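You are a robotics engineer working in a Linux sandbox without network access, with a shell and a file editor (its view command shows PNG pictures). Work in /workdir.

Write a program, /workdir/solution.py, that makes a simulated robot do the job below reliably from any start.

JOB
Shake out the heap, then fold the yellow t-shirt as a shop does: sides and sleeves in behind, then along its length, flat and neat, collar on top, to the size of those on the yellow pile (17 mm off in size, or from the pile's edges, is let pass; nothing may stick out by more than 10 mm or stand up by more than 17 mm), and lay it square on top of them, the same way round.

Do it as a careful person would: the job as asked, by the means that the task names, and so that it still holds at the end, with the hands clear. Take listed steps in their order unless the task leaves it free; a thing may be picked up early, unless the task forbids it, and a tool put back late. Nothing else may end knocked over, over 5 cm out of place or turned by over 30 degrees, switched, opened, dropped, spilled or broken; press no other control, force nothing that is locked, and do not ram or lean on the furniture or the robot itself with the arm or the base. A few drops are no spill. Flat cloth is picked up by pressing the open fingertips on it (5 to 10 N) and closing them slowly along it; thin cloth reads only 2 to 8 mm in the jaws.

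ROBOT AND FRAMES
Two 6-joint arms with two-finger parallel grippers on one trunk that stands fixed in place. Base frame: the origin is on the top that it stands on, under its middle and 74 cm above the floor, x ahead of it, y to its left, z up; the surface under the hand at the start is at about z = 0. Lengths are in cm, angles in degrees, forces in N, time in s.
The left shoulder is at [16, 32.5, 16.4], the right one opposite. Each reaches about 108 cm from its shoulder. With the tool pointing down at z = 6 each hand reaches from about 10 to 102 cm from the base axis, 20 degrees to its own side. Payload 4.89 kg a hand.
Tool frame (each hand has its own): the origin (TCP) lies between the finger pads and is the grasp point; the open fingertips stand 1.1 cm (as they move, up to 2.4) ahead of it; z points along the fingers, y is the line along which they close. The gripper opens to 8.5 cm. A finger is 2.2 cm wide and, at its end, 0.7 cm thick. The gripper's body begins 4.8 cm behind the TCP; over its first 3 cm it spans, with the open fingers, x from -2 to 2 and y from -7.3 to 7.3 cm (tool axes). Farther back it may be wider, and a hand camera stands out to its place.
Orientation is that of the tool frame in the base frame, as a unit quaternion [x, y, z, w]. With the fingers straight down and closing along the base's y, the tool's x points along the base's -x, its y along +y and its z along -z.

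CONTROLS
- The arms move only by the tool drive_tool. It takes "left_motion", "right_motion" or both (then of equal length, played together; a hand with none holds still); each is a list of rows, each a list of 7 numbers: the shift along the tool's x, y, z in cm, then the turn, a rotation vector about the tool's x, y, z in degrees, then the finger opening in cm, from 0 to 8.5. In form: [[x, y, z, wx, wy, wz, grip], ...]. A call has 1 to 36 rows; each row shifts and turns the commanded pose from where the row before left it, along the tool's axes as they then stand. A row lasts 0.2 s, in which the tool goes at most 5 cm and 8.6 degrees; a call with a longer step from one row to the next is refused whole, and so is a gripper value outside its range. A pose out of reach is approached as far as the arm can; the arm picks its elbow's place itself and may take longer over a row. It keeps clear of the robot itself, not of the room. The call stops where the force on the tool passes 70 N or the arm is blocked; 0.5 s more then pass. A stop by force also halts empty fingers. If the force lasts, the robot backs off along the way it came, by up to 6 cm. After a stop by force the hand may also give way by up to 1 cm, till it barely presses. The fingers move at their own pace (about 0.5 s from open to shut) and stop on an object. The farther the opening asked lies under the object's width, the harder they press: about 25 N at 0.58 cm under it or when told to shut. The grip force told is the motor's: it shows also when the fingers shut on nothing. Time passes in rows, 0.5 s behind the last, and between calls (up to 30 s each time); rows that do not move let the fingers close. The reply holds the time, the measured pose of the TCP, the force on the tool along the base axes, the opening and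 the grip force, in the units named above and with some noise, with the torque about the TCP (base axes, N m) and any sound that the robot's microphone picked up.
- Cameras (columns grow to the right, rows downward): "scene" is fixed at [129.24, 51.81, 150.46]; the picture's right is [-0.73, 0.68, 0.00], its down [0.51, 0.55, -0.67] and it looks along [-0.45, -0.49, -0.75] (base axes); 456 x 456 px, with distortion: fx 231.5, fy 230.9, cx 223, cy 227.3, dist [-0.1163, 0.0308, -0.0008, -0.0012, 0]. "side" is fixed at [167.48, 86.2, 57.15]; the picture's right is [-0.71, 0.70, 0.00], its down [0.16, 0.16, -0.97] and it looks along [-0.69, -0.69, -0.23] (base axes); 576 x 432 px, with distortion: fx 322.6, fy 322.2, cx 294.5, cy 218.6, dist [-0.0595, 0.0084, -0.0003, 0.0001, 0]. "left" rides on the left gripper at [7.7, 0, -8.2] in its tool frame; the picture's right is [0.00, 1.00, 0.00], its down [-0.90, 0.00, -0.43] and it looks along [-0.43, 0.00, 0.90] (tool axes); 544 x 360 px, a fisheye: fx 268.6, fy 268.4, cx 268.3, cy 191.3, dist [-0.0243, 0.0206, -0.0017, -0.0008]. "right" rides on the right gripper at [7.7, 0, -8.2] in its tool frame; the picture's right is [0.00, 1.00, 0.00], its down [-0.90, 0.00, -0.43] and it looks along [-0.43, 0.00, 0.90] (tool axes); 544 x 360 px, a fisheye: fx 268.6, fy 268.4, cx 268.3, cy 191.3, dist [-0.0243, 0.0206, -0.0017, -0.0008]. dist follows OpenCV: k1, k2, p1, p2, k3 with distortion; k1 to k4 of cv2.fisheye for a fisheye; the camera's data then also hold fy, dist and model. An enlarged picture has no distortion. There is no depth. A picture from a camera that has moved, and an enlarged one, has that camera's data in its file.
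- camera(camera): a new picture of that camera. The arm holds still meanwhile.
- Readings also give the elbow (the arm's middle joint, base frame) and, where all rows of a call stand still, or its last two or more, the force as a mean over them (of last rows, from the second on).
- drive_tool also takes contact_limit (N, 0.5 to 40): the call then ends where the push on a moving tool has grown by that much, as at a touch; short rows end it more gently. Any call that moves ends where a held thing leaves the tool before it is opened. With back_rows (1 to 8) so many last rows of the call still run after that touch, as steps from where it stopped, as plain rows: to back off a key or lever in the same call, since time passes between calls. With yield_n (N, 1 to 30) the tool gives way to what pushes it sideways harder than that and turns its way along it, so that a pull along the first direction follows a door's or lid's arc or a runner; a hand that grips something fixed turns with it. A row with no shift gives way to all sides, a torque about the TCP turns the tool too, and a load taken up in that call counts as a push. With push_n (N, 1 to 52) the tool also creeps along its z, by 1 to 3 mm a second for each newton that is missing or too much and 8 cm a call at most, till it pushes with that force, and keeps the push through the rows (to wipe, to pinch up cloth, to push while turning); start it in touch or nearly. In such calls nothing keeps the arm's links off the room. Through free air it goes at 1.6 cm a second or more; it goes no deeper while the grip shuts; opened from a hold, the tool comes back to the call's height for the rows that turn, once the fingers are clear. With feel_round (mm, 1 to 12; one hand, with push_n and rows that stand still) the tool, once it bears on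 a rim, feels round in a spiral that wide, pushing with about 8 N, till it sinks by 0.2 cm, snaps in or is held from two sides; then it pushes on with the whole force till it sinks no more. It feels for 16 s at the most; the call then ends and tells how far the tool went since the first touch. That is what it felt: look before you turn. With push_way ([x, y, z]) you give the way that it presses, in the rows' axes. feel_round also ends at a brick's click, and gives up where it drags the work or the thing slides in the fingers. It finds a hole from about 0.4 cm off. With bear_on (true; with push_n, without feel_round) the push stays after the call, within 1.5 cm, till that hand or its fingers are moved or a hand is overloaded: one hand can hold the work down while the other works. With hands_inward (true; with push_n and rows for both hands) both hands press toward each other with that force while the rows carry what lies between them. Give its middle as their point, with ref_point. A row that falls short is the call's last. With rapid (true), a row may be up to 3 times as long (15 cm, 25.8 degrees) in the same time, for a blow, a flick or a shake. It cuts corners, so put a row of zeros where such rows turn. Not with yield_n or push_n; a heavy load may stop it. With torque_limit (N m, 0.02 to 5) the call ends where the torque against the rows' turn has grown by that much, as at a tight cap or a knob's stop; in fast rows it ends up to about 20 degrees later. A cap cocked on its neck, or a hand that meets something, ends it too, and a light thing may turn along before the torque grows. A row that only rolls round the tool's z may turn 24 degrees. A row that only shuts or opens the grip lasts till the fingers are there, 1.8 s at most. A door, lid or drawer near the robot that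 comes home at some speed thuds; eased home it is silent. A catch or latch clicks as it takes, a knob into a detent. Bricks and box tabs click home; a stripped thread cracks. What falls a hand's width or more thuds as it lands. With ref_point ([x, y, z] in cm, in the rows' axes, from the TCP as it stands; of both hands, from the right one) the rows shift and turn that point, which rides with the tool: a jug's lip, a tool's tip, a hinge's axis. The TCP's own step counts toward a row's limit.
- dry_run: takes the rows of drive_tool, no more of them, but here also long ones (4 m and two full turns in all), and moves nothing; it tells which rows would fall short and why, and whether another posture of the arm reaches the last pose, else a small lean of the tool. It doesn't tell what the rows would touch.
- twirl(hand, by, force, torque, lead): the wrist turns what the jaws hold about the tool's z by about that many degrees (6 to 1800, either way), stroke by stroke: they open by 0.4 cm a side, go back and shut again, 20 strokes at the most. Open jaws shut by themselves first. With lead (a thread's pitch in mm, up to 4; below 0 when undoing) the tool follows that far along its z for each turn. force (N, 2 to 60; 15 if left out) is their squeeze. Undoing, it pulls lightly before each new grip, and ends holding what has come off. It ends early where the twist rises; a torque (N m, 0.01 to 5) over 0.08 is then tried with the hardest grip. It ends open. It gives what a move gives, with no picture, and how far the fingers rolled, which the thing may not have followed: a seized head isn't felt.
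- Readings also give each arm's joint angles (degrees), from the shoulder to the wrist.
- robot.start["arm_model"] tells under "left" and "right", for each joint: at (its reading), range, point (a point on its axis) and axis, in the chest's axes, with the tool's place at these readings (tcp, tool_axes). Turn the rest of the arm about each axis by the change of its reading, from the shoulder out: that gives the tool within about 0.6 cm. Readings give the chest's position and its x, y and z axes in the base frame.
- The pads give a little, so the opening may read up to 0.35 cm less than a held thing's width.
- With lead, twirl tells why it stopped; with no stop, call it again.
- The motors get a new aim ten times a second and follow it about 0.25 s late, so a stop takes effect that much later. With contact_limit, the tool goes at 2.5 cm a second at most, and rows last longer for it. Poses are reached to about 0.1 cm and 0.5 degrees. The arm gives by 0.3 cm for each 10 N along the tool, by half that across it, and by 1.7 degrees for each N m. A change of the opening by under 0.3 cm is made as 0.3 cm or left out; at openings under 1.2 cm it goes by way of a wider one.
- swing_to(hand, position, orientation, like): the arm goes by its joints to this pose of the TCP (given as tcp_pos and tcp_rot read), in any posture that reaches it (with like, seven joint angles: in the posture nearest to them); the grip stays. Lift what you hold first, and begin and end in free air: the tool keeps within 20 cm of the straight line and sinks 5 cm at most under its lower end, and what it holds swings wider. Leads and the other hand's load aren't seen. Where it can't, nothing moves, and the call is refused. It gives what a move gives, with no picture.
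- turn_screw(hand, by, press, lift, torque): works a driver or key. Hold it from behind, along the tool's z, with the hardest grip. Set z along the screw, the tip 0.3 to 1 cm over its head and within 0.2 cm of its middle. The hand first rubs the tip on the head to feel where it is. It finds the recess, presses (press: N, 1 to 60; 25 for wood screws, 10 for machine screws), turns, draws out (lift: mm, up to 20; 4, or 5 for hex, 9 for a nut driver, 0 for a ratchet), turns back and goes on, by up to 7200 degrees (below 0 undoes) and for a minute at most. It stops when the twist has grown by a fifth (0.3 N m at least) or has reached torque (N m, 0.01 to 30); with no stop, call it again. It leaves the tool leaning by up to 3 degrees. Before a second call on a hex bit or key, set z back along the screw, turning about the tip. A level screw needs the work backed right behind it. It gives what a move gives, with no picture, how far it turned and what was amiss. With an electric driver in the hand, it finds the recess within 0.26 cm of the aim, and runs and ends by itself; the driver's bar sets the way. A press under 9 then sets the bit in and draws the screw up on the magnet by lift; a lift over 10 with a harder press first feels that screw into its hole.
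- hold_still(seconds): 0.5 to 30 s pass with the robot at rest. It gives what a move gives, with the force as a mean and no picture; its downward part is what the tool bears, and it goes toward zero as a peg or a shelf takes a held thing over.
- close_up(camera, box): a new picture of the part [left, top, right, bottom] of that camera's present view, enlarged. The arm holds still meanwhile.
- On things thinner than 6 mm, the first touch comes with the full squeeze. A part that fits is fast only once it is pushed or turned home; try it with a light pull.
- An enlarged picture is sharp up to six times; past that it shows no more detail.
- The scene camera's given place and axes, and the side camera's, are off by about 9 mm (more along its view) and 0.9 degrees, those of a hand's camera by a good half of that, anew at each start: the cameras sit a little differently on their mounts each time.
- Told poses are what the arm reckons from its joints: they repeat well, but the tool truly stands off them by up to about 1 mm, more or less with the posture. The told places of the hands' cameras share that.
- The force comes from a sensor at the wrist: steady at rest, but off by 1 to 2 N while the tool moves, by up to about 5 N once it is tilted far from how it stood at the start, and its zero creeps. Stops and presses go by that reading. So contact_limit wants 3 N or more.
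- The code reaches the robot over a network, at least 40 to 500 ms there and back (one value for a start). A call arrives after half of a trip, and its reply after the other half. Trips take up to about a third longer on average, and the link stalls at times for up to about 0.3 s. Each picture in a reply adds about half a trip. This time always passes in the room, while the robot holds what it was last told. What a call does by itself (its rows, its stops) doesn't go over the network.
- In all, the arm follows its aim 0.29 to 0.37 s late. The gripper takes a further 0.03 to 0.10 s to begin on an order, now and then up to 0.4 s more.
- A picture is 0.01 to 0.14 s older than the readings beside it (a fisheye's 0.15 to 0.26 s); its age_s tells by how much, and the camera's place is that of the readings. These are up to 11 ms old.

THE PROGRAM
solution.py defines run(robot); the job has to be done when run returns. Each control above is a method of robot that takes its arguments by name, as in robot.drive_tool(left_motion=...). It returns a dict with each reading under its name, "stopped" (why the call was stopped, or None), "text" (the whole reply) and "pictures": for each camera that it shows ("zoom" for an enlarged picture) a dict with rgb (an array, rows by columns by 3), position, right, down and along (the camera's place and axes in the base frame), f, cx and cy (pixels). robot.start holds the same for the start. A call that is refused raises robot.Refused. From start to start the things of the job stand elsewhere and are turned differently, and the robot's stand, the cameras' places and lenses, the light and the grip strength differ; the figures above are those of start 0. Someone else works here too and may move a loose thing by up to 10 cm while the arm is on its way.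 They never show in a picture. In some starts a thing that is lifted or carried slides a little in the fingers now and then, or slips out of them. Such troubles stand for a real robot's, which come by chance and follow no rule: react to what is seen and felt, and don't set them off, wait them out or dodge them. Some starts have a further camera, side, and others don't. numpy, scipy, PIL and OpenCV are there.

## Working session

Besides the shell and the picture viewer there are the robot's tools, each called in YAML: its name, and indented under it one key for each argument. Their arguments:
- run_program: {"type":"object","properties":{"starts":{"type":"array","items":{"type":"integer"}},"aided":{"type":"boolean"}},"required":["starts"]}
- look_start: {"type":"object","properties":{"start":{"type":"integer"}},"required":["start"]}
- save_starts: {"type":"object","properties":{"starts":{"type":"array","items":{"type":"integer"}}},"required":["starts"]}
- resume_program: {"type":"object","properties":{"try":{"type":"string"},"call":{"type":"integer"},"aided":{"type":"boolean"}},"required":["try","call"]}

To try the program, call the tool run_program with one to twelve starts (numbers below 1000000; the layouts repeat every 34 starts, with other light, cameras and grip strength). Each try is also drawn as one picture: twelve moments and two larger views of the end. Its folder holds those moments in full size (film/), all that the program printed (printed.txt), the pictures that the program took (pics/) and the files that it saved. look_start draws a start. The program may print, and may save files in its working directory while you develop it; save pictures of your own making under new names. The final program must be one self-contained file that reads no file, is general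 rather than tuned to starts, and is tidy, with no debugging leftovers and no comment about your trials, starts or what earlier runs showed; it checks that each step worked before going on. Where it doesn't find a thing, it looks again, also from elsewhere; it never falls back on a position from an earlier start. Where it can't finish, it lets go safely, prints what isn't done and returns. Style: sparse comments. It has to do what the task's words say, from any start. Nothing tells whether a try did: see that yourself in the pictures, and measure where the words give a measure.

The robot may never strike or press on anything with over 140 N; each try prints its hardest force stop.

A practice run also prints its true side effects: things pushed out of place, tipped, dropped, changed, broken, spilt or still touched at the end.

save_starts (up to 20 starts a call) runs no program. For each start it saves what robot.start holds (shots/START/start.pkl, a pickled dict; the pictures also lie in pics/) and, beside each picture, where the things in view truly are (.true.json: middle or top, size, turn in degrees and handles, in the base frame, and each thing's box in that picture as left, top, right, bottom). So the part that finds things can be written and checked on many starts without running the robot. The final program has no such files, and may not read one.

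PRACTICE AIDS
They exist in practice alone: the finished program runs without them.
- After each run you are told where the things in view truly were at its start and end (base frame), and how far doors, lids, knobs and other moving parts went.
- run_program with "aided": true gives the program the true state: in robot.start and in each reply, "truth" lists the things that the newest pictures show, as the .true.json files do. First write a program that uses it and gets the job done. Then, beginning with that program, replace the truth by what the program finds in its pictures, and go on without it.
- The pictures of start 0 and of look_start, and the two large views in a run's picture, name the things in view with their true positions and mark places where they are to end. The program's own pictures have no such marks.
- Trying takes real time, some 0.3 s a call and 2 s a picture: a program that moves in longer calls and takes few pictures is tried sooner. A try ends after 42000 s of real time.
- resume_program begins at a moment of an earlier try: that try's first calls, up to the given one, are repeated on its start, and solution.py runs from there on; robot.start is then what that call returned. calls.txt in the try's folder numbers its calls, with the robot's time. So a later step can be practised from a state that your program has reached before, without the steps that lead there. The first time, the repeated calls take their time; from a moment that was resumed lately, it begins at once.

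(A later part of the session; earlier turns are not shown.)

```bash
cd /workdir; cat src/f_scene.py src/h_places.py src/dev.py; cat exp/v13.py; cat tools/build.sh
```

```text
# ---------------------------------------------------------------- the table and what lies on it

MAP = Grid((15, 0), 100, 0.5)


def find_table(views):
    """The corners of the rectangle whose edges all views agree on."""
    total, count = np.zeros((2, MAP.size, MAP.size), np.float32), np.zeros((MAP.size, MAP.size), np.float32)
    for view in views:
        rgb, seen = view.flat(MAP)
        slopes = np.array(np.gradient(MAP.blur(grey(rgb), 0.5))[::-1])
        total += seen * slopes / (np.hypot(*slopes) + 0.015)
        count += seen
    edge, known = total / np.maximum(count, 2), count > 0
    ticks, best = np.arange(-120, 120, 0.5), (-np.inf, None)

    def evidence(angle):
        axes = np.array([heading(angle), heading(angle + 90)])
        turned = np.stack(np.meshgrid(ticks, ticks, indexing="ij"), -1) @ axes
        cells = MAP.cells(turned).astype(np.float32)
        x, y, seen = (cv2.remap(layer, cells, None, cv2.INTER_LINEAR) for layer in (*edge, known.astype(np.float32)))
        return axes, [np.abs(x * axes[0, 0] + y * axes[0, 1]), np.abs(x * axes[1, 0] + y * axes[1, 1]).T], [seen, seen.T]

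    angles = np.arange(0, 90, 0.5)
    sharpness = [sum(np.sort((layer ** 2).sum(1))[-6:].sum() for layer in evidence(a)[1]) for a in angles]
    axes, layers, seen = evidence(angles[np.argmax(sharpness)])
    lines = []
    for layer in layers:
        profile = (layer ** 2).sum(1)
        peaks = np.flatnonzero(profile == ndimage.maximum_filter1d(profile, 7))
        peaks = peaks[np.argsort(-profile[peaks])]
        lines += [peaks[ticks[peaks] < -2][:6], peaks[ticks[peaks] > 2][:6]]
    sums = [np.cumsum(ndimage.maximum_filter1d(layer, 3, axis=0) - 0.3 * s, axis=1) for layer, s in zip(layers, seen)]
    for a, b, c, d in itertools.product(*lines):
        score = (sums[0][[a, b], d] - sums[0][[a, b], c]).sum() + (sums[1][[c, d], b] - sums[1][[c, d], a]).sum()
        score -= 0.3 * (b - a + d - c)
        if score > best[0] and min(b - a, d - c) > 100:
            best = (score, ticks[[[a, c], [b, c], [b, d], [a, d]]] @ axes)
    log("table", best[0], best[1].round().tolist())  # dev
    if best[0] < 0:
        raise Trouble("the table's edges were not found")
    return best[1]


def colours(rgb, table):
    """What is yellow and what is red in a picture, told against the bare table in that picture."""
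    if table.sum() < 100:
        return np.zeros((2, *table.shape), bool)
    red, green, blue = np.moveaxis(np.log(cv2.GaussianBlur(rgb, (0, 0), 0.8).astype(np.float32) + 8), -1, 0)
    yellow, red = green - blue - 0.8 * (red - green), red - green - 0.3 * (green - blue)
    bare = table & (yellow < np.percentile(yellow[table], 15) + 0.12)
    yellow, red = yellow - np.median(yellow[bare]), red - np.median(red[bare])
    strong = yellow[table & (yellow > 0.16)]
    return yellow > max(0.12, 0.45 * np.median(strong) if len(strong) > 100 else 0.16), red > 0.11


def votes(masks, seen):
    """For each cell, the share of the views seeing it that put it in the mask."""
    return np.sum(np.array(masks) & seen, axis=0) / np.maximum(np.sum(seen, axis=0), 1)


def hull(points):
    return cv2.convexHull(np.asarray(points, np.float32))[:, 0].astype(float)


def find_things(views, table):
    """The footprints of the yellow things and of all others."""
    yellow, busy, seen = [], [], []
    for view in views:
        rgb, clear = view.flat(MAP, 2.0)
        clear &= MAP.grow(table, -2)
        yellow.append(ndimage.binary_fill_holes(MAP.close(colours(rgb, clear)[0], 1.5)))
        sharp = np.hypot(*np.gradient(grey(rgb))) > 0.06
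        busy.append(MAP.blur(sharp & clear, 2.0) > 0.12 * MAP.blur(clear, 2.0))
        seen.append(clear)
    yellow = [MAP.fill(hull(MAP.outline(piece))) for piece in MAP.pieces(MAP.close(votes(yellow, seen) > 0.6, -1), 60)]
    busy = votes(busy, seen) > 0.8
    for piece in yellow:
        busy &= ~MAP.grow(piece, 6)
    others = MAP.pieces(MAP.close(MAP.close(busy, 2), -3), 50)
    return yellow, [MAP.fill(hull(MAP.outline(piece))) for piece in others]


class Frame:
    """Shirt coordinates laid on the table: u runs from the collar to the hem, v across."""

    def __init__(self, origin, angle):
        self.origin, self.angle = np.asarray(origin, float), angle
        self.axes = np.array([heading(angle), heading(angle + 90)])

    def xy(self, uv):
        return self.origin + np.asarray(uv, float) @ self.axes

    def uv(self, xy):
        return (np.asarray(xy, float) - self.origin) @ self.axes.T


class Box(Frame):
    """A folded shirt's rectangle, with the origin in the middle of its collar end."""

    def __init__(self, centre, angle, length, width, top=0.0):
        super().__init__(centre - length / 2 * heading(angle), angle)
        self.centre, self.length, self.width, self.top = centre, length, width, top

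    def corners(self, margin=0.0):
        signs = np.array([(1, 1), (-1, 1), (-1, -1), (1, -1)])
        return self.centre + signs * [self.length / 2 + margin, self.width / 2 + margin] @ self.axes


class Scene:
    """The table and what has to be left alone on it."""

    def __init__(self, rig, table, others):
        self.table, self.others = table, others
        self.feet = [(arm.base[:2], 8.5) for arm in rig.arms] + [(np.zeros(2), 6.0)]
        self.set_pile(None)

    def set_pile(self, pile):
        self.pile = pile
        things = [(mask, 10.0) for mask in self.others]
        if pile:
            things.append((MAP.fill(pile.corners(1.5)), pile.top))
        free = self.table.copy()
        self.height = np.zeros(free.shape, np.float32)
        for mask, top in things:
            free &= ~mask
            self.height = np.maximum(self.height, np.clip(top + 1.5 * (MAP.depth(mask) + 1.5), 0, top))
        for centre, radius in self.feet:
            free &= np.linalg.norm(MAP.points()[..., :2] - centre, axis=-1) > radius
        self.free = MAP.depth(free)

    def headroom(self, links):
        ends = links[..., 4:10, :, :]
        return (ends[..., 2] - LINK_RADII[4:10, None] - MAP.sample(self.height, ends[..., :2])).min((-1, -2))


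# ---------------------------------------------------------------- choosing where to work

class Layout:
    """Ranks the places on the table for laying the shirt out and for folding it."""

    def __init__(self, planner):
        self.planner, self.scene, self.arms = planner, planner.scene, planner.rig.arms
        self.grid = Grid((15, 0), 92, 4.0)
        self.ease = {z: [self._ease(arm, z) for arm in self.arms] for z in (0.0, HANG)}
        spots = MAP.points()[::5, ::5, :2][self.scene.free[::5, ::5] > 10]
        self.angles = np.tile(np.arange(0, 360, 15), len(spots))
        self.centres = np.repeat(spots, 24, axis=0)
        ways = np.stack([np.cos(np.radians(self.angles)), np.sin(np.radians(self.angles))], -1)
        self.axes = np.stack([ways, ways[:, ::-1] * [-1, 1]], 1)
        self.pile_sides = {side: self._pile_cost(side) for side in (1, -1)}
        self.folding = {side: self._folding_places(side) for side in (1, -1)}
        log("layout", self.pile_sides, {k: [(l.end.round().tolist(), round(bearing(l.way)), round(l.cost, 1)) for l in v] for k, v in self.folding.items()})  # dev

    def _ease(self, arm, z):
        tips = self.grid.points(z)[:, :, None]
        leans = np.array([size * heading(way) for size in (25, 50) for way in range(0, 360, 45)] + [(0, 0)])
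        states = np.zeros((*tips.shape[:2], len(leans), 7))
        states[..., 3] = np.degrees(np.arctan2(tips[..., 1] - arm.base[1], tips[..., 0] - arm.base[0]))
        states[..., 4:6] = leans
        rots = rotations(states)
        room = arm.solve(tips - REACH * rots[..., 2], rots)[2]
        return np.minimum((strain(room) + (leans ** 2).sum(1) / 700).min(-1), 100)

    def effort(self, left, right, z=0.0):
        """A quick guess at the cost of having the hands at these places."""
        lines = [np.stack([arm.base[:2] + 0 * tip, tip], -2)[..., None, :, :] for arm, tip in zip(self.arms, (left, right))]
        apart = segment_gaps(*lines)[..., 0, 0]
        reach = sum(self.grid.sample(ease, tip) for ease, tip in zip(self.ease[z], (left, right)))
        return reach + 0.08 * np.maximum(0, 15 - apart) ** 2

    def _xy(self, u, v):
        """That spot of the shirt for every candidate place."""
        return self.centres + np.array([u - LENGTH / 2, v]) @ self.axes

    def _pair(self, u, v, z=0.0):
        return self.effort(self._xy(u, v), self._xy(u, -v), z)

    def _crowding(self, outline):
        ring = np.concatenate([np.linspace(a, b, 5)[1:] for a, b in zip(outline, np.roll(outline, -1, axis=0))])
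        margin = np.min([MAP.sample(self.scene.free, self._xy(*uv)) for uv in ring], axis=0)
        return 0.25 * np.maximum(0, 5 - margin) ** 2 + 10 * np.maximum(0, -margin)

    def _laying(self, u, side, gap):
        return self._pair(u - LAY_BACK, side * gap / 2, HANG) + self._pair(u, side * gap / 2)

    def _best(self, costs, count):
        """The cheapest candidates that differ from one another."""
        costs, chosen = costs.copy(), []
        while len(chosen) < count and costs.min() < 100:
            k = costs.argmin()
            chosen.append(k)
            costs[(np.linalg.norm(self.centres - self.centres[k], axis=1) < 7) & (np.abs(wrap(self.angles - self.angles[k])) < 20)] = np.inf
        return chosen

    def _folded(self, frame, length):
        return Box(frame.xy((length / 2, 0)), frame.angle, length, self.scene.pile.width)

    def _pile_cost(self, side):
        path = Path()
        pile_keys(path, self.scene.pile, side, self._folded(self.scene.pile, LENGTH if STYLE[0] == 'Z' else self.scene.pile.length))
        return self.planner.fit(path).cost

    def _folding_places(self, side):
        """Lays, with the left hand on that side, after which the shirt can be folded and taken to the pile."""
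        crease, costs = self.scene.pile.width / 2, self._crowding(OUTLINE - [[2, 0]] * (OUTLINE[:, :1] < 5))
        for flap in (1, -1):
            spots = [[self._xy(u, flap * across) for u, across in (grip, (grip[0], 2 * crease - grip[1]))] for grip in (SLEEVE_GRIP, HEM_GRIP)]
            costs += np.minimum(*(sum(self.effort(*pair) for pair in zip(*spots[::order])) for order in (1, -1)))
        costs += np.minimum(*(self._pair(grip_u(self.scene.pile), 7.7 * s) + self.pile_sides[s] - min(self.pile_sides.values()) for s in (1, -1)))
        if STYLE[0] != "Z":
            costs += np.minimum(*(self._pair(LENGTH - 1, 7.7 * s) + self._pair(3, 7.7 * s) for s in (1, -1)))
        costs += self._laying(HEM_GRIP[0], side, HEM_SPAN)
        lays = []
        for k in self._best(costs, 8):
            frame = Frame(self._xy(0, 0)[k], self.angles[k])
            lay = Lay(frame.xy((HEM_GRIP[0], 0)), frame.angle, side, self._crowding(OUTLINE)[k])
            bound = min([120.0] + [other.cost + 10 for other in lays])
            lay.cost += self.planner.fit(lay.finish(Path(), HEM_SPAN), bound=bound).cost
            if lay.cost < bound:
                lay.cost += self.folding_cost(frame, bound - lay.cost)
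            if lay.cost < bound:
                lays.append(lay)
        return sorted(lays, key=lambda lay: lay.cost)

    def folding_cost(self, frame, bound):
        cost = 0.0
        for flap in (1, -1):
            grips = np.array([SLEEVE_GRIP, HEM_GRIP]) * [1, flap]
            cost += self.side_fold(frame, grips, flap * self.scene.pile.width / 2, bound - cost).cost
        least = min(self.pile_sides.values())
        if STYLE[0] != "Z":
            cost += self.hem_fold(self._folded(frame, LENGTH), self.scene.pile.length, bound - cost).cost
        return cost + self.placing(self._folded(frame, LENGTH if STYLE[0] == 'Z' else self.scene.pile.length), bound - cost + least).cost - least

    def _cheapest(self, paths, bound):
        best = NO_PLAN
        for path in sorted(paths, key=lambda path: self.effort(*path.marks[1][:, :2])):
            if bound > 0:
                best = min(best, self.planner.fit(path, bound=min(bound, best.cost)), key=lambda plan: plan.cost)
        return best

    def side_fold(self, frame, grips, crease, bound=150.0):
        return self._cheapest([side_fold_path(frame, grips, crease, order) for order in (1, -1)], bound)

    def hem_fold(self, strip, crease, bound=250.0):
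        return self._cheapest([hem_fold_path(strip, crease, side) for side in (1, -1)], bound)

    def placing(self, packet, bound=250.0):
        sides = [side for side, cost in self.pile_sides.items() if cost < bound] or [1, -1]
        return self._cheapest([place_path(packet, self.scene.pile, side) for side in sides], bound)

    def opening_places(self, gap, length):
        """Lays after which the end that comes down first, `length` behind the hands, can be taken for the last lay."""
        outline = np.array([(LENGTH - length, 17), (LENGTH - 8, 17), (LENGTH, gap / 2 + 2)])
        costs = self._crowding(np.concatenate([outline, outline[::-1] * [1, -1]]))
        onward = {side: min([60.0] + [lay.cost for lay in lays]) for side, lays in self.folding.items()}
        grips = {side: self._pair(LENGTH - length + 4, -side * 14) for side in (1, -1)}
        costs += sum(np.minimum(*(1.5 * grips[s] + onward[s * face] for s in (1, -1))) for face in (1, -1)) / 2 - min(onward.values())
        lays = []
        for side in (1, -1):
            total = costs + self._laying(LENGTH, side, gap)
            lays += [Lay(self._xy(LENGTH, 0)[k], self.angles[k], side, total[k]) for k in self._best(total, 6)]
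        return sorted(lays, key=lambda lay: lay.cost)

    def spreading(self, options, opening, gap, twists):
        """The cheapest of the options (the two hands' grips, lays), as its plan and its lay."""
        best, chosen, tries = NO_PLAN, None, []
        for points, lays in options:
            line = hand_line(bearing(points[0] - points[1]))
            pinches = self.planner.plans(pinch_path(points, 0.0, line, opening), twists, 100.0)[:3]
            tries += [(pinches[0].cost + lay.cost + abs(lay.line - line) / 90, points, lay, pinches) for lay in lays if pinches]
        for least, points, lay, pinches in sorted(tries, key=lambda entry: entry[0])[:8]:
            if least < best.cost:
                pairs = [pinch.twists for pinch in pinches] if len(twists) > 4 else twists
                plan = self.planner.fit(lay.path_from(points, opening, gap), pairs, min(150.0, best.cost - lay.cost))
                if plan.cost + lay.cost < best.cost:
                    best, chosen = plan, lay
                    best.cost += lay.cost
        return best, chosen


import pickle, time
T0 = time.time()
COUNT = [0]
def keep(name, obj):
    COUNT[0] += 1
    with open("k%03d_%s.pkl" % (COUNT[0], name), "wb") as f: pickle.dump(obj, f)
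def log(*a):
    with open("log.txt", "a") as f: print(*a, file=f)
def say(rig, tag):
    L = rig.reply
    log(tag, "t=%.1f real=%.0f" % (L["clock"], time.time() - T0), *[f"{h[0]}:{L[h+'_tcp_pos']} F{L[h+'_wrist_force']} w{L[h+'_width']}" for h in HANDS], L["stopped"] or "")
def tee(rep):
    for t in rep.get("truth", []):
        if t["name"] == "yellow t-shirt": return t
TAG = ["x"]
def tell(rep):
    t = tee(rep)
    if t: log("   ", COUNT[0], TAG[0], t["own_corners"], t["neck"], t["lies_open"], t["top_z"], "real=%.0f" % (time.time() - T0))
def budget(cycle):
    if time.time() - T0 > LIMIT[0]: raise Trouble("dev budget")
LIMIT = [2400]
CAMS = {}
KEYS = {(41, 59, 28, 39, 5, 34): 0, (40, 49, 28, 39, 5, 32): 1, (56, 3, 30, 51, -50, 27): 2, (52, 58, 37, 39, 2, 32): 3, (41, 60, 29, 39, 4, 30): 4, (40, 45, 36, 39, 2, 36): 5, (41, 52, 34, 47, 1, 29): 6, (44, 55, 31, 46, 9, 31): 7, (40, 46, 36, 39, 5, 35): 8, (54, 14, 33, 59, -49, 34): 9, (42, 55, 35, 39, 4, 34): 10, (56, 7, 29, 47, -46, 31): 11, (41, 54, 29, 47, 2, 30): 12, (39, 54, 32, 56, 2, 31): 13, (60, 2, 30, 54, -47, 35): 14, (54, 57, 26, 47, 8, 36): 15, (47, 1, 27, 45, -34, 37): 16, (46, 11, 37, 58, -37, 35): 17, (45, 61, 30, 38, 7, 37): 18, (55, 10, 28, 48, -36, 35): 19, (44, 56, 30, 39, 5, 33): 20, (55, 11, 27, 56, -36, 34): 21, (44, 60, 27, 39, 3, 36): 22, (37, 55, 27, 39, 2, 35): 23, (45, 52, 28, 39, 3, 36): 24, (55, 10, 32, 60, -51, 34): 25, (42, 58, 34, 47, 3, 32): 26, (46, 62, 29, 47, 1, 27): 27, (42, 60, 31, 46, 9, 30): 28, (56, 6, 37, 55, -33, 35): 29, (44, 51, 28, 39, 5, 37): 30, (47, 63, 29, 39, 3, 35): 31, (52, 56, 35, 39, 0, 36): 32, (39, 52, 32, 47, 9, 32): 33}
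def which(robot):
    k = np.array(robot.start['left_tcp_pos'] + robot.start['right_tcp_pos'])
    return min(KEYS.items(), key=lambda e: dist(e[0], k))[1]

VARIANTS = {}
def setup(robot):
    STYLE[:] = VARIANTS.get(which(robot), STYLE); log("start", which(robot), STYLE)
def snap(rig, point, half, tag):
    if "side" not in rig.robot.start["pictures"] or not hasattr(rig.robot, "dry_run"): return
    v = View(rig.robot.start["pictures"]["side"]); c = v.pixels(point); r = half * v.focal[0] / dist(v.place, point)
    try:
        rep = rig.robot.close_up(camera="side", box=np.clip([c - r, c + r], 0, v.clear.shape[::-1]).round().astype(int).ravel().tolist())
    except rig.robot.Refused as e: return log("snap refused", e)
    keep("side-" + tag, dict(pic=rep["pictures"]["zoom"], truth=rep.get("truth"))); TAG0 = TAG[0]; TAG[0] = tag; tell(rep); TAG[0] = TAG0
def pat(job):
    rig, plan, pile = job.rig, job.plan, job.scene.pile
    down = plan["lay"][-1]; down[:, 6] = 4.0; up = down.copy(); up[:, 2] += 6; down[:, 2] -= 2.5
    rig.travel(*up); rig.follow([down], contact_limit=12); say(rig, "patted"); rig.follow([up])
    job.eyes.look(pile.centre, pile.top + 2, 19.0, 38.0, 28.0); snap(rig, at(pile.centre, 7), 17, "patted")
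VARIANTS.update({2:("F",0),9:("H",1),11:("Z",0),14:("F",1),16:("H",0),17:("Z",1),19:("F",0),21:("H",1),29:("F",1),3:("H",0),6:("F",0),7:("Z",1)})
LIMIT[0]=3000
#!/bin/bash
cd /workdir; cat $(ls src/[a-y]_*.py) src/dev.py "$@" > solution.py
```

```bash
cd /workdir; cat src/d_view.py src/i_eyes.py
```

```text
# ---------------------------------------------------------------- pictures

class View:
    """A picture with its camera's place and lens."""

    def __init__(self, picture, hand=None):
        self.rgb = np.ascontiguousarray(picture["rgb"])
        self.hand = hand
        self.told_place = np.array(picture["position"], float)
        self.told_axes = np.array([picture[k] for k in ("right", "down", "along")], float)
        self.place, self.axes = self.told_place, self.told_axes
        self.focal = np.array([picture["f"], picture.get("fy", picture["f"])])
        self.centre = np.array([picture["cx"], picture["cy"]])
        self.fisheye = picture["dist"] if picture.get("model") == "fisheye" else None
        self.clear = np.ones(self.rgb.shape[:2], np.uint8)

    def remount(self, error):
        """Corrects the told pose by the mount's shift (cm) and turn (degrees), in the camera's axes."""
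        self.place = self.told_place + error[:3] @ self.told_axes
        self.axes = Rotation.from_rotvec(error[3:], degrees=True).as_matrix() @ self.told_axes

    def hide(self, links, radii):
        """Marks the pixels that these capsules cover."""
        height, width = self.clear.shape
        rays = self.rays(np.stack(np.meshgrid(np.arange(2, width, 5), np.arange(2, height, 5)), -1))
        length = np.minimum(self.place[2] / np.maximum(-rays[..., 2:], 1e-3), 200)
        sight = np.stack([self.place + rays, self.place + rays * length], -2)
        free = ((segment_gaps(sight, links) > radii).all(-1) & (rays @ self.axes[2] > 0.5)).astype(np.uint8)
        self.clear = cv2.resize(cv2.erode(free, np.ones((3, 3))), (width, height), interpolation=cv2.INTER_NEAREST)

    def cover(self, corners):
        """Marks the pixels that a box with these corners covers."""
        local = (corners - self.place) @ self.axes.T
        if (local[:, 2] > 5).all():
            cv2.fillConvexPoly(self.clear, hull(self.project(local)).round().astype(np.int32), 0)

    def _bend(self, angle):
        return angle * (1 + sum(k * angle ** (2 * n + 2) for n, k in enumerate(self.fisheye)))

    def pixels(self, points):
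        return self.project((np.asarray(points, float) - self.place) @ self.axes.T)

    def project(self, local):
        off = np.maximum(np.hypot(local[..., 0], local[..., 1]), 1e-9)
        angle = np.minimum(np.arctan2(off, local[..., 2]), 1.45)
        scale = (np.tan(angle) if self.fisheye is None else self._bend(angle)) / off
        return self.centre + self.focal * local[..., :2] * scale[..., None]

    def rays(self, pixels):
        flat = (np.asarray(pixels, float) - self.centre) / self.focal
        off = np.maximum(np.linalg.norm(flat, axis=-1), 1e-9)
        if self.fisheye is None:
            angle = np.arctan(off)
        else:
            angles = np.linspace(0, 1.45, 300)
            angle = np.interp(off, self._bend(angles), angles)
        return np.concatenate([flat * (np.sin(angle) / off)[..., None], np.cos(angle)[..., None]], -1) @ self.axes

    def flat(self, grid, z=0.0):
        """The picture laid on a level plane, and where on it the camera saw anything."""
        uv = self.pixels(grid.points(z)).astype(np.float32)
        return (cv2.remap(self.rgb, uv, None, cv2.INTER_LINEAR, borderMode=cv2.BORDER_REPLICATE),
                cv2.remap(self.clear, uv, None, cv2.INTER_NEAREST) > 0)


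class Grid:
    """A square map of the table; its columns run along x and its rows along y."""

    def __init__(self, centre, half, cell):
        self.origin, self.cell, self.size = np.asarray(centre, float)[:2] - half, cell, int(round(2 * half / cell))

    def points(self, z=0.0):
        ticks = np.arange(self.size) * self.cell
        x, y = np.meshgrid(self.origin[0] + ticks, self.origin[1] + ticks)
        return np.stack([x, y, z + 0 * x], -1)

    def xy(self, cells):
        return self.origin + np.asarray(cells, float) * self.cell

    def cells(self, xy):
        return (np.asarray(xy, float)[..., :2] - self.origin) / self.cell

    def sample(self, image, xy):
        cells = self.cells(xy).reshape(-1, 2)
        values = ndimage.map_coordinates(np.asarray(image, np.float32), cells.T[::-1], order=1, mode="nearest")
        return values.reshape(np.shape(xy)[:-1])

    def fill(self, polygon):
        mask = np.zeros((self.size, self.size), np.uint8)
        return cv2.fillPoly(mask, [np.round(self.cells(polygon) * 16).astype(np.int32)], 1, shift=4) > 0

    def blur(self, image, sigma):
        return cv2.GaussianBlur(np.asarray(image, np.float32), (0, 0), sigma / self.cell)

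    def depth(self, mask):
        """The distance to the mask's edge, positive inside."""
        inside, outside = (cv2.distanceTransform(m.astype(np.uint8), cv2.DIST_L2, 5) for m in (mask, ~mask))
        return np.clip(inside - outside - np.where(mask, 0.5, -0.5), -1e3, 1e3) * self.cell

    def grow(self, mask, by):
        return self.depth(mask) > -by

    def close(self, mask, by):
        """Fills gaps up to twice that wide or, below zero, removes parts that thin."""
        return self.grow(self.grow(mask, by), -by)

    def pieces(self, mask, least):
        """The mask's connected parts of at least that area, the largest first."""
        labels, count = ndimage.label(mask)
        areas = np.bincount(labels.ravel(), minlength=count + 1)[1:] * self.cell ** 2
        return [labels == k + 1 for k in np.argsort(-areas) if areas[k] >= least]

    def outline(self, mask):
        contours = cv2.findContours(mask.astype(np.uint8), cv2.RETR_EXTERNAL, cv2.CHAIN_APPROX_NONE)[0]
        return self.xy(max(contours, key=cv2.contourArea)[:, 0])


def blockers(arms, states, hand):
    """The robot's capsules that can stand in the way of that hand's camera, for states (..., 2, 7)."""
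    links, radii = [np.broadcast_to(MAST, states.shape[:-2] + MAST.shape)], [MAST_RADII + 0.5]
    for i, arm in enumerate(arms):
        place, rot = states[..., i, :3], rotations(states[..., i, :])
        count = 7 if i == hand else 9
        links.append(arm.solve(place, rot)[1][..., :count, :, :])
        radii.append(LINK_RADII[:count] + 0.7)
        for side in (1, -1):
            joints = place[..., None, :] + np.array([[0, 4.8, 1.2], [0, 5.6, -3], [0, 4.5, -7.5]]) * [1, side, 1] @ rot.swapaxes(-1, -2)
            links.append(np.stack([joints[..., :2, :], joints[..., 1:, :]], -3))
            radii.append([1.5, 2.3])
    return np.concatenate(links, -3), np.concatenate(radii)


def grey(rgb):
    return np.log(rgb.astype(np.float32).mean(-1) + 12)


def calibrate(views):
    """The mount errors of both hand cameras, from spots that several views share."""
    grid, sift, found = Grid((20, 0), 95, 0.25), cv2.SIFT_create(1500, contrastThreshold=0.012), []
    for view in views:
        rgb, seen = view.flat(grid)
        keys = sift.detect(cv2.cvtColor(rgb, cv2.COLOR_RGB2GRAY), grid.grow(seen, -2).astype(np.uint8))
        upright = [cv2.KeyPoint(*place, size, 0) for place, size in sorted({(k.pt, k.size) for k in keys if k.size < 14})]
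        keys, marks = sift.compute(cv2.cvtColor(rgb, cv2.COLOR_RGB2GRAY), upright)
        spots = grid.xy([k.pt for k in keys] or np.zeros((0, 2))) - 0.25 * grid.cell
        found.append((unit(np.c_[spots, np.zeros(len(spots))] - view.place) @ view.axes.T, marks))
    pairs = []
    for a, b in itertools.combinations(range(len(views)), 2):
        if min(len(found[a][0]), len(found[b][0])) > 2:
            pairs += [(a, b, found[a][0][m.queryIdx], found[b][0][m.trainIdx])
                      for m, n in cv2.BFMatcher().knnMatch(found[a][1], found[b][1], 2) if m.distance < 0.75 * n.distance]
    if len(pairs) < 30:
        raise Trouble("the pictures share too few spots")
    first, second, ray_a, ray_b = (np.array(column) for column in zip(*pairs))

    def meet(errors):
        for view in views:
            view.remount(errors.reshape(2, 6)[view.hand])
        places, axes = np.array([v.place for v in views]), np.array([v.axes for v in views])
        u, v = np.einsum("ni,nij->nj", ray_a, axes[first]), np.einsum("ni,nij->nj", ray_b, axes[second])
        base, normal = places[second] - places[first], np.cross(u, v)
        reach = (np.cross(base, v) * normal).sum(-1) / ((normal ** 2).sum(-1) + 1e-9)
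        return (base * unit(normal)).sum(-1) / np.maximum(reach, 20), places[first, 2] + reach * u[:, 2], reach

    errors = np.zeros(12)
    for gate, level in ((0.035, 0.0), (0.012, 1.2), (0.006, 0.5)):
        miss, height, reach = meet(errors)
        good = (np.abs(miss) < gate) & (reach > 25) & (height > -90)
        on_table = good & (np.abs(height) < level)

        def residuals(errors):
            miss, height, _ = meet(errors)
            return np.r_[miss[good] / 0.002, height[on_table] / 0.3, errors / 0.6]
        errors = least_squares(residuals, errors, loss="soft_l1").x
    meet(errors)
    log("calibration", len(pairs), good.sum(), on_table.sum(), np.median(np.abs(miss[good])).round(4), errors.round(2))  # dev
    return errors.reshape(2, 6)


# ---------------------------------------------------------------- looking

SURVEY = [pose((48, 26), 50, 0, 8.5, (8, 0)), pose((42, 26), 48, -75, 8.5, (3, -10)),
          pose((22, 18), 48, 0, 8.5, (45, 0)), pose((45, 25), 45, 70, 8.5, (3, 8))]
MIRROR = np.array([1, -1, 1, -1, 1, -1, 1])


class Eyes:
    """The two hand cameras."""

    def __init__(self, rig):
        self.rig, self.errors, self.table = rig, np.zeros((2, 6)), None
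        self.lenses = [View(rig.robot.start["pictures"][hand]) for hand in HANDS]
        rot = rotations(rig.state[0])
        self.mount_place, self.mount_axes = (self.lenses[0].place - rig.state[0, :3]) @ rot, self.lenses[0].axes @ rot

    def shoot(self, i, around=None):
        if around is None:
            reply = self.rig.robot.camera(camera=HANDS[i])
        else:
            spots = self._pixels(i, self.rig.state[i], around)
            limit = self.lenses[i].clear.shape[::-1]
            box = np.clip([spots.min(0), spots.max(0)], 0, limit).round().astype(int)
            reply = self.rig.robot.close_up(camera=HANDS[i], box=box.ravel().tolist())
        view = View(reply["pictures"][HANDS[i] if around is None else "zoom"], i)
        view.hide(*blockers(self.rig.arms, self.rig.state, i))
        view.remount(self.errors[i])
        keep(TAG[0], dict(pic=reply["pictures"][HANDS[i] if around is None else "zoom"], state=self.rig.state.copy(), truth=reply.get("truth"), cam=HANDS[i], errors=self.errors))  # dev
        tell(reply)  # dev
        return view

    def survey(self, rise=0.0):
        views = []
        for state in SURVEY:
            state = changed(state, (0, -rise, rise))
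            self.rig.travel(state, state * MIRROR)
            views += [self.shoot(0), self.shoot(1)]
        self.errors = calibrate(views)
        return views

    def _camera(self, states):
        rots = rotations(states)
        return states[..., :3] + rots @ self.mount_place, self.mount_axes @ rots.swapaxes(-1, -2)

    def _pixels(self, i, states, points):
        places, axes = self._camera(states)
        return self.lenses[i].project((points - places[..., None, :]) @ axes.swapaxes(-1, -2))

    def _vantage(self, points, distance, earlier, apart):
        """The hand, and the states of both, for a good view of the points from above and not as the earlier ones."""
        rig, count, middle, best = self.rig, 400, points.mean(0), (np.inf,)
        for i in (0, 1):
            states = np.zeros((count, 2, 7))
            yaws = rig.random.uniform(-np.pi, np.pi, count)
            states[:, i, 3], states[..., 6] = np.degrees(yaws), 8.5
            states[:, i, 4:6] = 14 * np.c_[np.cos(yaws), np.sin(yaws)] + rig.random.normal(0, 14, (count, 2))
            places, axes = self._camera(states[:, i])
            sights = unit(axes[:, 2] - 0.21 * axes[:, 1])
            farther = rig.random.uniform(0.85, 1.15, (count, 1))
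            states[:, i, :3] = middle - distance * farther * sights - places
            costs = (1 + sights[:, 2]) * 30 + 10 * (farther[:, 0] - 1) ** 2
            costs += np.linalg.norm(states[:, i, :3] - rig.state[i, :3], axis=1) / 50
            costs += np.abs([rig.unwound(i, state)[3] - rig.state[i, 3] for state in states[:, i]]) / 90
            for view in earlier:
                costs += np.maximum(0, apart - np.degrees(np.arccos(sights @ unit(middle - view.place)))) ** 2 / 10
            spots = self._pixels(i, states[:, i], points)
            outside = ((spots < 5) | (spots > np.array(self.lenses[i].clear.shape[::-1]) - 5)).any(-1)
            eyes = self._camera(states[:, i])[0][:, None] + 0 * points
            lines = np.stack([eyes + unit(points - eyes), points + 0 * eyes], -2)
            for k, parked in enumerate(self._parking(1 - i)):
                states[:, 1 - i] = parked
                links, radii = blockers(rig.arms, states, i)
                hidden = outside | (segment_gaps(lines, links) < radii).any(-1)
                total = costs + 40 * hidden.mean(1) + 3 * strain(rig.room(states)) + 0.7 * (k > 0)
                total += np.maximum(0, -15 - MAP.sample(self.table, states[..., :2])).sum(1)
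                best = min(best, (total.min(), i, states[total.argmin()].copy()), key=lambda entry: entry[0])
        return best[1:]

    def _parking(self, i):
        state, arm = self.rig.state[i], self.rig.arms[i]
        ways = [way * np.sign(arm.base[1]) for way in (-50, 0, 50, 110)]
        return [changed(state, z=max(state[2], 20), grip=8.5)] + [pose(arm.base[:2] + 36 * heading(way), 30, way, 8.5) for way in ways]

    def look(self, centre, z, radius, distance, apart=18.0, enlarged=True):
        """Two views of that disc, from directions that many degrees apart."""
        points = np.array([at(centre + radius * share * heading(way), z) for share in (0.5, 1) for way in range(0, 360, 30)])
        points = points[enlarged | (MAP.sample(self.table, points[:, :2]) > -2)]
        views = []
        for _ in range(6):
            i, states = self._vantage(points, distance, views, apart)
            try:
                self.rig.travel(*states)
            except Trouble as trouble:
                print("Looking from elsewhere:", trouble)
                continue
            views.append(self.shoot(i, points if enlarged else None))
            if len(views) == 2:
                return views
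        raise Trouble("the cameras cannot be brought over the work")


class Shape:
    """The outline of one yellow thing on a level plane, and the middle of its print's red part (None if unseen)."""

    def __init__(self, views, centre, z, table, shunned):
        self.grid = grid = Grid(centre, 45, 0.2)
        xy = grid.points()[..., :2]
        allowed = (MAP.sample(table, xy) > 0) & (MAP.sample(shunned, xy) < 0.5)
        seen, yellow, patches, red = zip(*(self._layers(*view.flat(grid, z), allowed) for view in views))
        pieces = grid.pieces(grid.close(votes(yellow, seen) > 0.99, -0.35), 100)
        if not pieces:
            raise Trouble("nothing yellow is seen there")
        self.mask = ndimage.binary_fill_holes(pieces[0])
        self.depth, self.rim, self.inner = grid.depth(self.mask), grid.outline(self.mask), xy[self.mask][::7]
        self.area, self.centre = self.mask.sum() * grid.cell ** 2, self.inner.mean(0)
        within = grid.grow(grid.fill(hull(self.rim)), 0.5)
        reds = grid.pieces((votes(red, seen) > 0.4) & within, 8)
        self.red = xy[reds[0]].mean(0) if reds else None
        self.printed = xy[reds[0] | (votes(patches, seen) > 0.4) & within & grid.grow(reds[0], 8)].mean(0) if reds else None
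        self.reds = [(xy[r].mean(0).round(1).tolist(), round(r.sum() * 0.04, 1)) for r in reds]  # dev
        self.cut = (grid.sample(grid.depth(np.any(seen, axis=0)), self.rim) < 0.7).mean()

    def _layers(self, rgb, seen, allowed):
        grid = self.grid
        yellow, red = colours(rgb, seen & allowed)
        yellow = grid.close(yellow & seen & allowed, 0.3)
        shade = grey(rgb)
        busy = (grid.blur((shade - grid.blur(shade, 0.5)) ** 2, 0.6) > 0.075 ** 2) & seen & allowed
        patches, red = (grid.close(grid.close(busy & layer, 0.4), -thin) for layer, thin in ((~yellow, 0.9), (red, 0.5)))
        return seen, ndimage.binary_fill_holes(yellow), patches, red

    def red_side(self, frame):
        """How far the print's red part lies toward v, from the print's middle and the shirt's; 0 without a print."""
        return 0.0 if self.red is None else frame.uv(2 * self.red - self.printed)[1]

    def inside(self, point, depth):
        """The nearest spot that lies that deep in the cloth."""
        deep = self.grid.points()[self.depth >= depth][:, :2]
        return deep[np.linalg.norm(deep - point, axis=1).argmin()]

    def hem(self, halves=(HALF_WIDTH, HALF_WIDTH), reach=13.0, angles=range(0, 360, 10)):
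        """The frame in which the hem and the ends of the two sides fit the outline best, and their mean miss."""
        marks = np.array([(LENGTH, v) for v in np.linspace(1.5 - halves[1], halves[0] - 1.5, 12)]
                         + [(LENGTH - u, v) for u in np.linspace(2, reach, 8) for v in (halves[0], -halves[1])])

        def misses(guess):
            return self.grid.sample(self.depth, Frame(guess[:2], guess[2]).xy(marks - [LENGTH, 0]))

        def miss(guess):
            printed = self.red is not None and (self.red - guess[:2]) @ heading(guess[2]) > -10
            return np.minimum(np.abs(misses(guess)), 2.5).mean() + printed

        guesses = []
        for angle in angles:
            u, v = Frame((0, 0), angle).uv(self.inner).T
            band = v[u > u.max() - 10]
            guesses.append([*Frame((0, 0), angle).xy((u.max() - 1, (band.min() + band.max() - halves[0] + halves[1]) / 2)), angle])
        fits = [least_squares(misses, guess, loss="cauchy", f_scale=0.5, x_scale=[1, 1, 4], diff_step=1e-3).x for guess in sorted(guesses, key=miss)[:6]]
        best = min(fits, key=miss)
        return Frame(best[:2] - LENGTH * heading(best[2]), best[2]), miss(best)

    def edge(self, frame, side, low, high):
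        """How far out the outline runs on that side, at each cm between the two u."""
        u, v = frame.uv(self.rim).T
        return np.array([np.max(side * v[np.abs(u - spot) < 0.5], initial=0.0) for spot in np.arange(low, high + 0.1)])

    def hem_corner(self, frame, side, across, depth):
        """The spot that far across the hem and that deep in it."""
        end = self.edge(Frame(frame.origin, frame.angle - 90), 1, -side * across, -side * across)[0]
        return self.inside(frame.xy((min(end, LENGTH + 1) - depth, side * across)), depth - 0.1)

    def box(self, angle):
        """The rectangle of a folded shirt whose u runs about along that angle."""
        frame = Frame(self.centre, angle)
        for _ in range(2):
            reach = int(np.ptp(frame.uv(self.rim)[:, 0]) / 2 - 4)
            left, right = (self.edge(frame, side, -reach, reach) for side in (1, -1))
            slope, offset = np.polyfit(np.arange(-reach, reach + 1), (left - right) / 2, 1)
            frame = Frame(frame.xy((0, offset)), frame.angle + math.degrees(math.atan(slope)))
        ahead, behind = (np.percentile(self.edge(Frame(frame.origin, frame.angle - 90), side, -7, 7), 80) for side in (1, -1))
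        return Box(frame.xy(((ahead - behind) / 2, 0)), frame.angle, ahead + behind, np.median(left + right))

    def corners(self):
        """The tips of the outline, each with its sharpness."""
        ring = hull(self.rim)
        near = [(np.linalg.norm(self.inner - point, axis=1) < 3.5).sum() * 7 * self.grid.cell ** 2 for point in ring]
        chosen = []
        for k in np.argsort(near):
            if all(dist(ring[k], point) > 5 for point, _ in chosen):
                chosen.append((ring[k], 1 - near[k] / (0.5 * math.pi * 3.5 ** 2)))
        return chosen


def relief(views, grid, heights):
    """The height of each cell, where the weave looks the same in all views."""
    def weave(view, z):
        image = cv2.cvtColor(view.flat(grid, z)[0], cv2.COLOR_RGB2GRAY)
        image = grid.blur(image, 0.08) - grid.blur(image, 0.5)
        return image / np.sqrt(grid.blur(image ** 2, 0.6) + 2.0)

    costs = np.array([grid.blur(np.var([weave(view, z) for view in views], axis=0), 0.7) for z in heights])
    best = np.clip(costs.argmin(0), 1, len(heights) - 2)
    below, there, above = (np.take_along_axis(costs, best[None] + k, 0)[0] for k in (-1, 0, 1))
    return heights[best] + (heights[1] - heights[0]) * np.clip((below - above) / (2 * (below - 2 * there + above) + 1e-9), -1, 1)


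def as_pile(views, centre, table, shunned=False):
    """The folded shirts that the views show there, with the side of their print's red part; None for anything else."""
    heights = relief(views, Grid(centre, 6, 0.1), np.arange(0.5, 14, 0.25))
    top = float(np.median(heights))
    shape = Shape(views, centre, top - 0.8, table, shunned | (np.linalg.norm(MAP.points()[..., :2] - centre, axis=-1) > 19))
    middle, sides, angle = cv2.minAreaRect(shape.rim.astype(np.float32))
    log("as_pile", top, np.median(np.abs(heights - top)), shape.area / np.prod(sides), sides, shape.reds, shape.cut)  # dev
    if np.median(np.abs(heights - top)) > 0.4 or shape.area < 0.82 * np.prod(sides) or shape.red is None:
        return None
    angle += 90 * (sides[1] > sides[0])
    box = shape.box(angle + 180 * ((shape.red - middle) @ heading(angle) < 0))
    pile = Box(box.centre, box.angle, box.length + 0.7, box.width + 0.7, top + 0.6)
    pile.red_side = shape.red_side(pile)
    log("pile", pile.centre.round(2), np.round([pile.angle, pile.length, pile.width, pile.top, pile.red_side], 2))  # dev
    return pile
```

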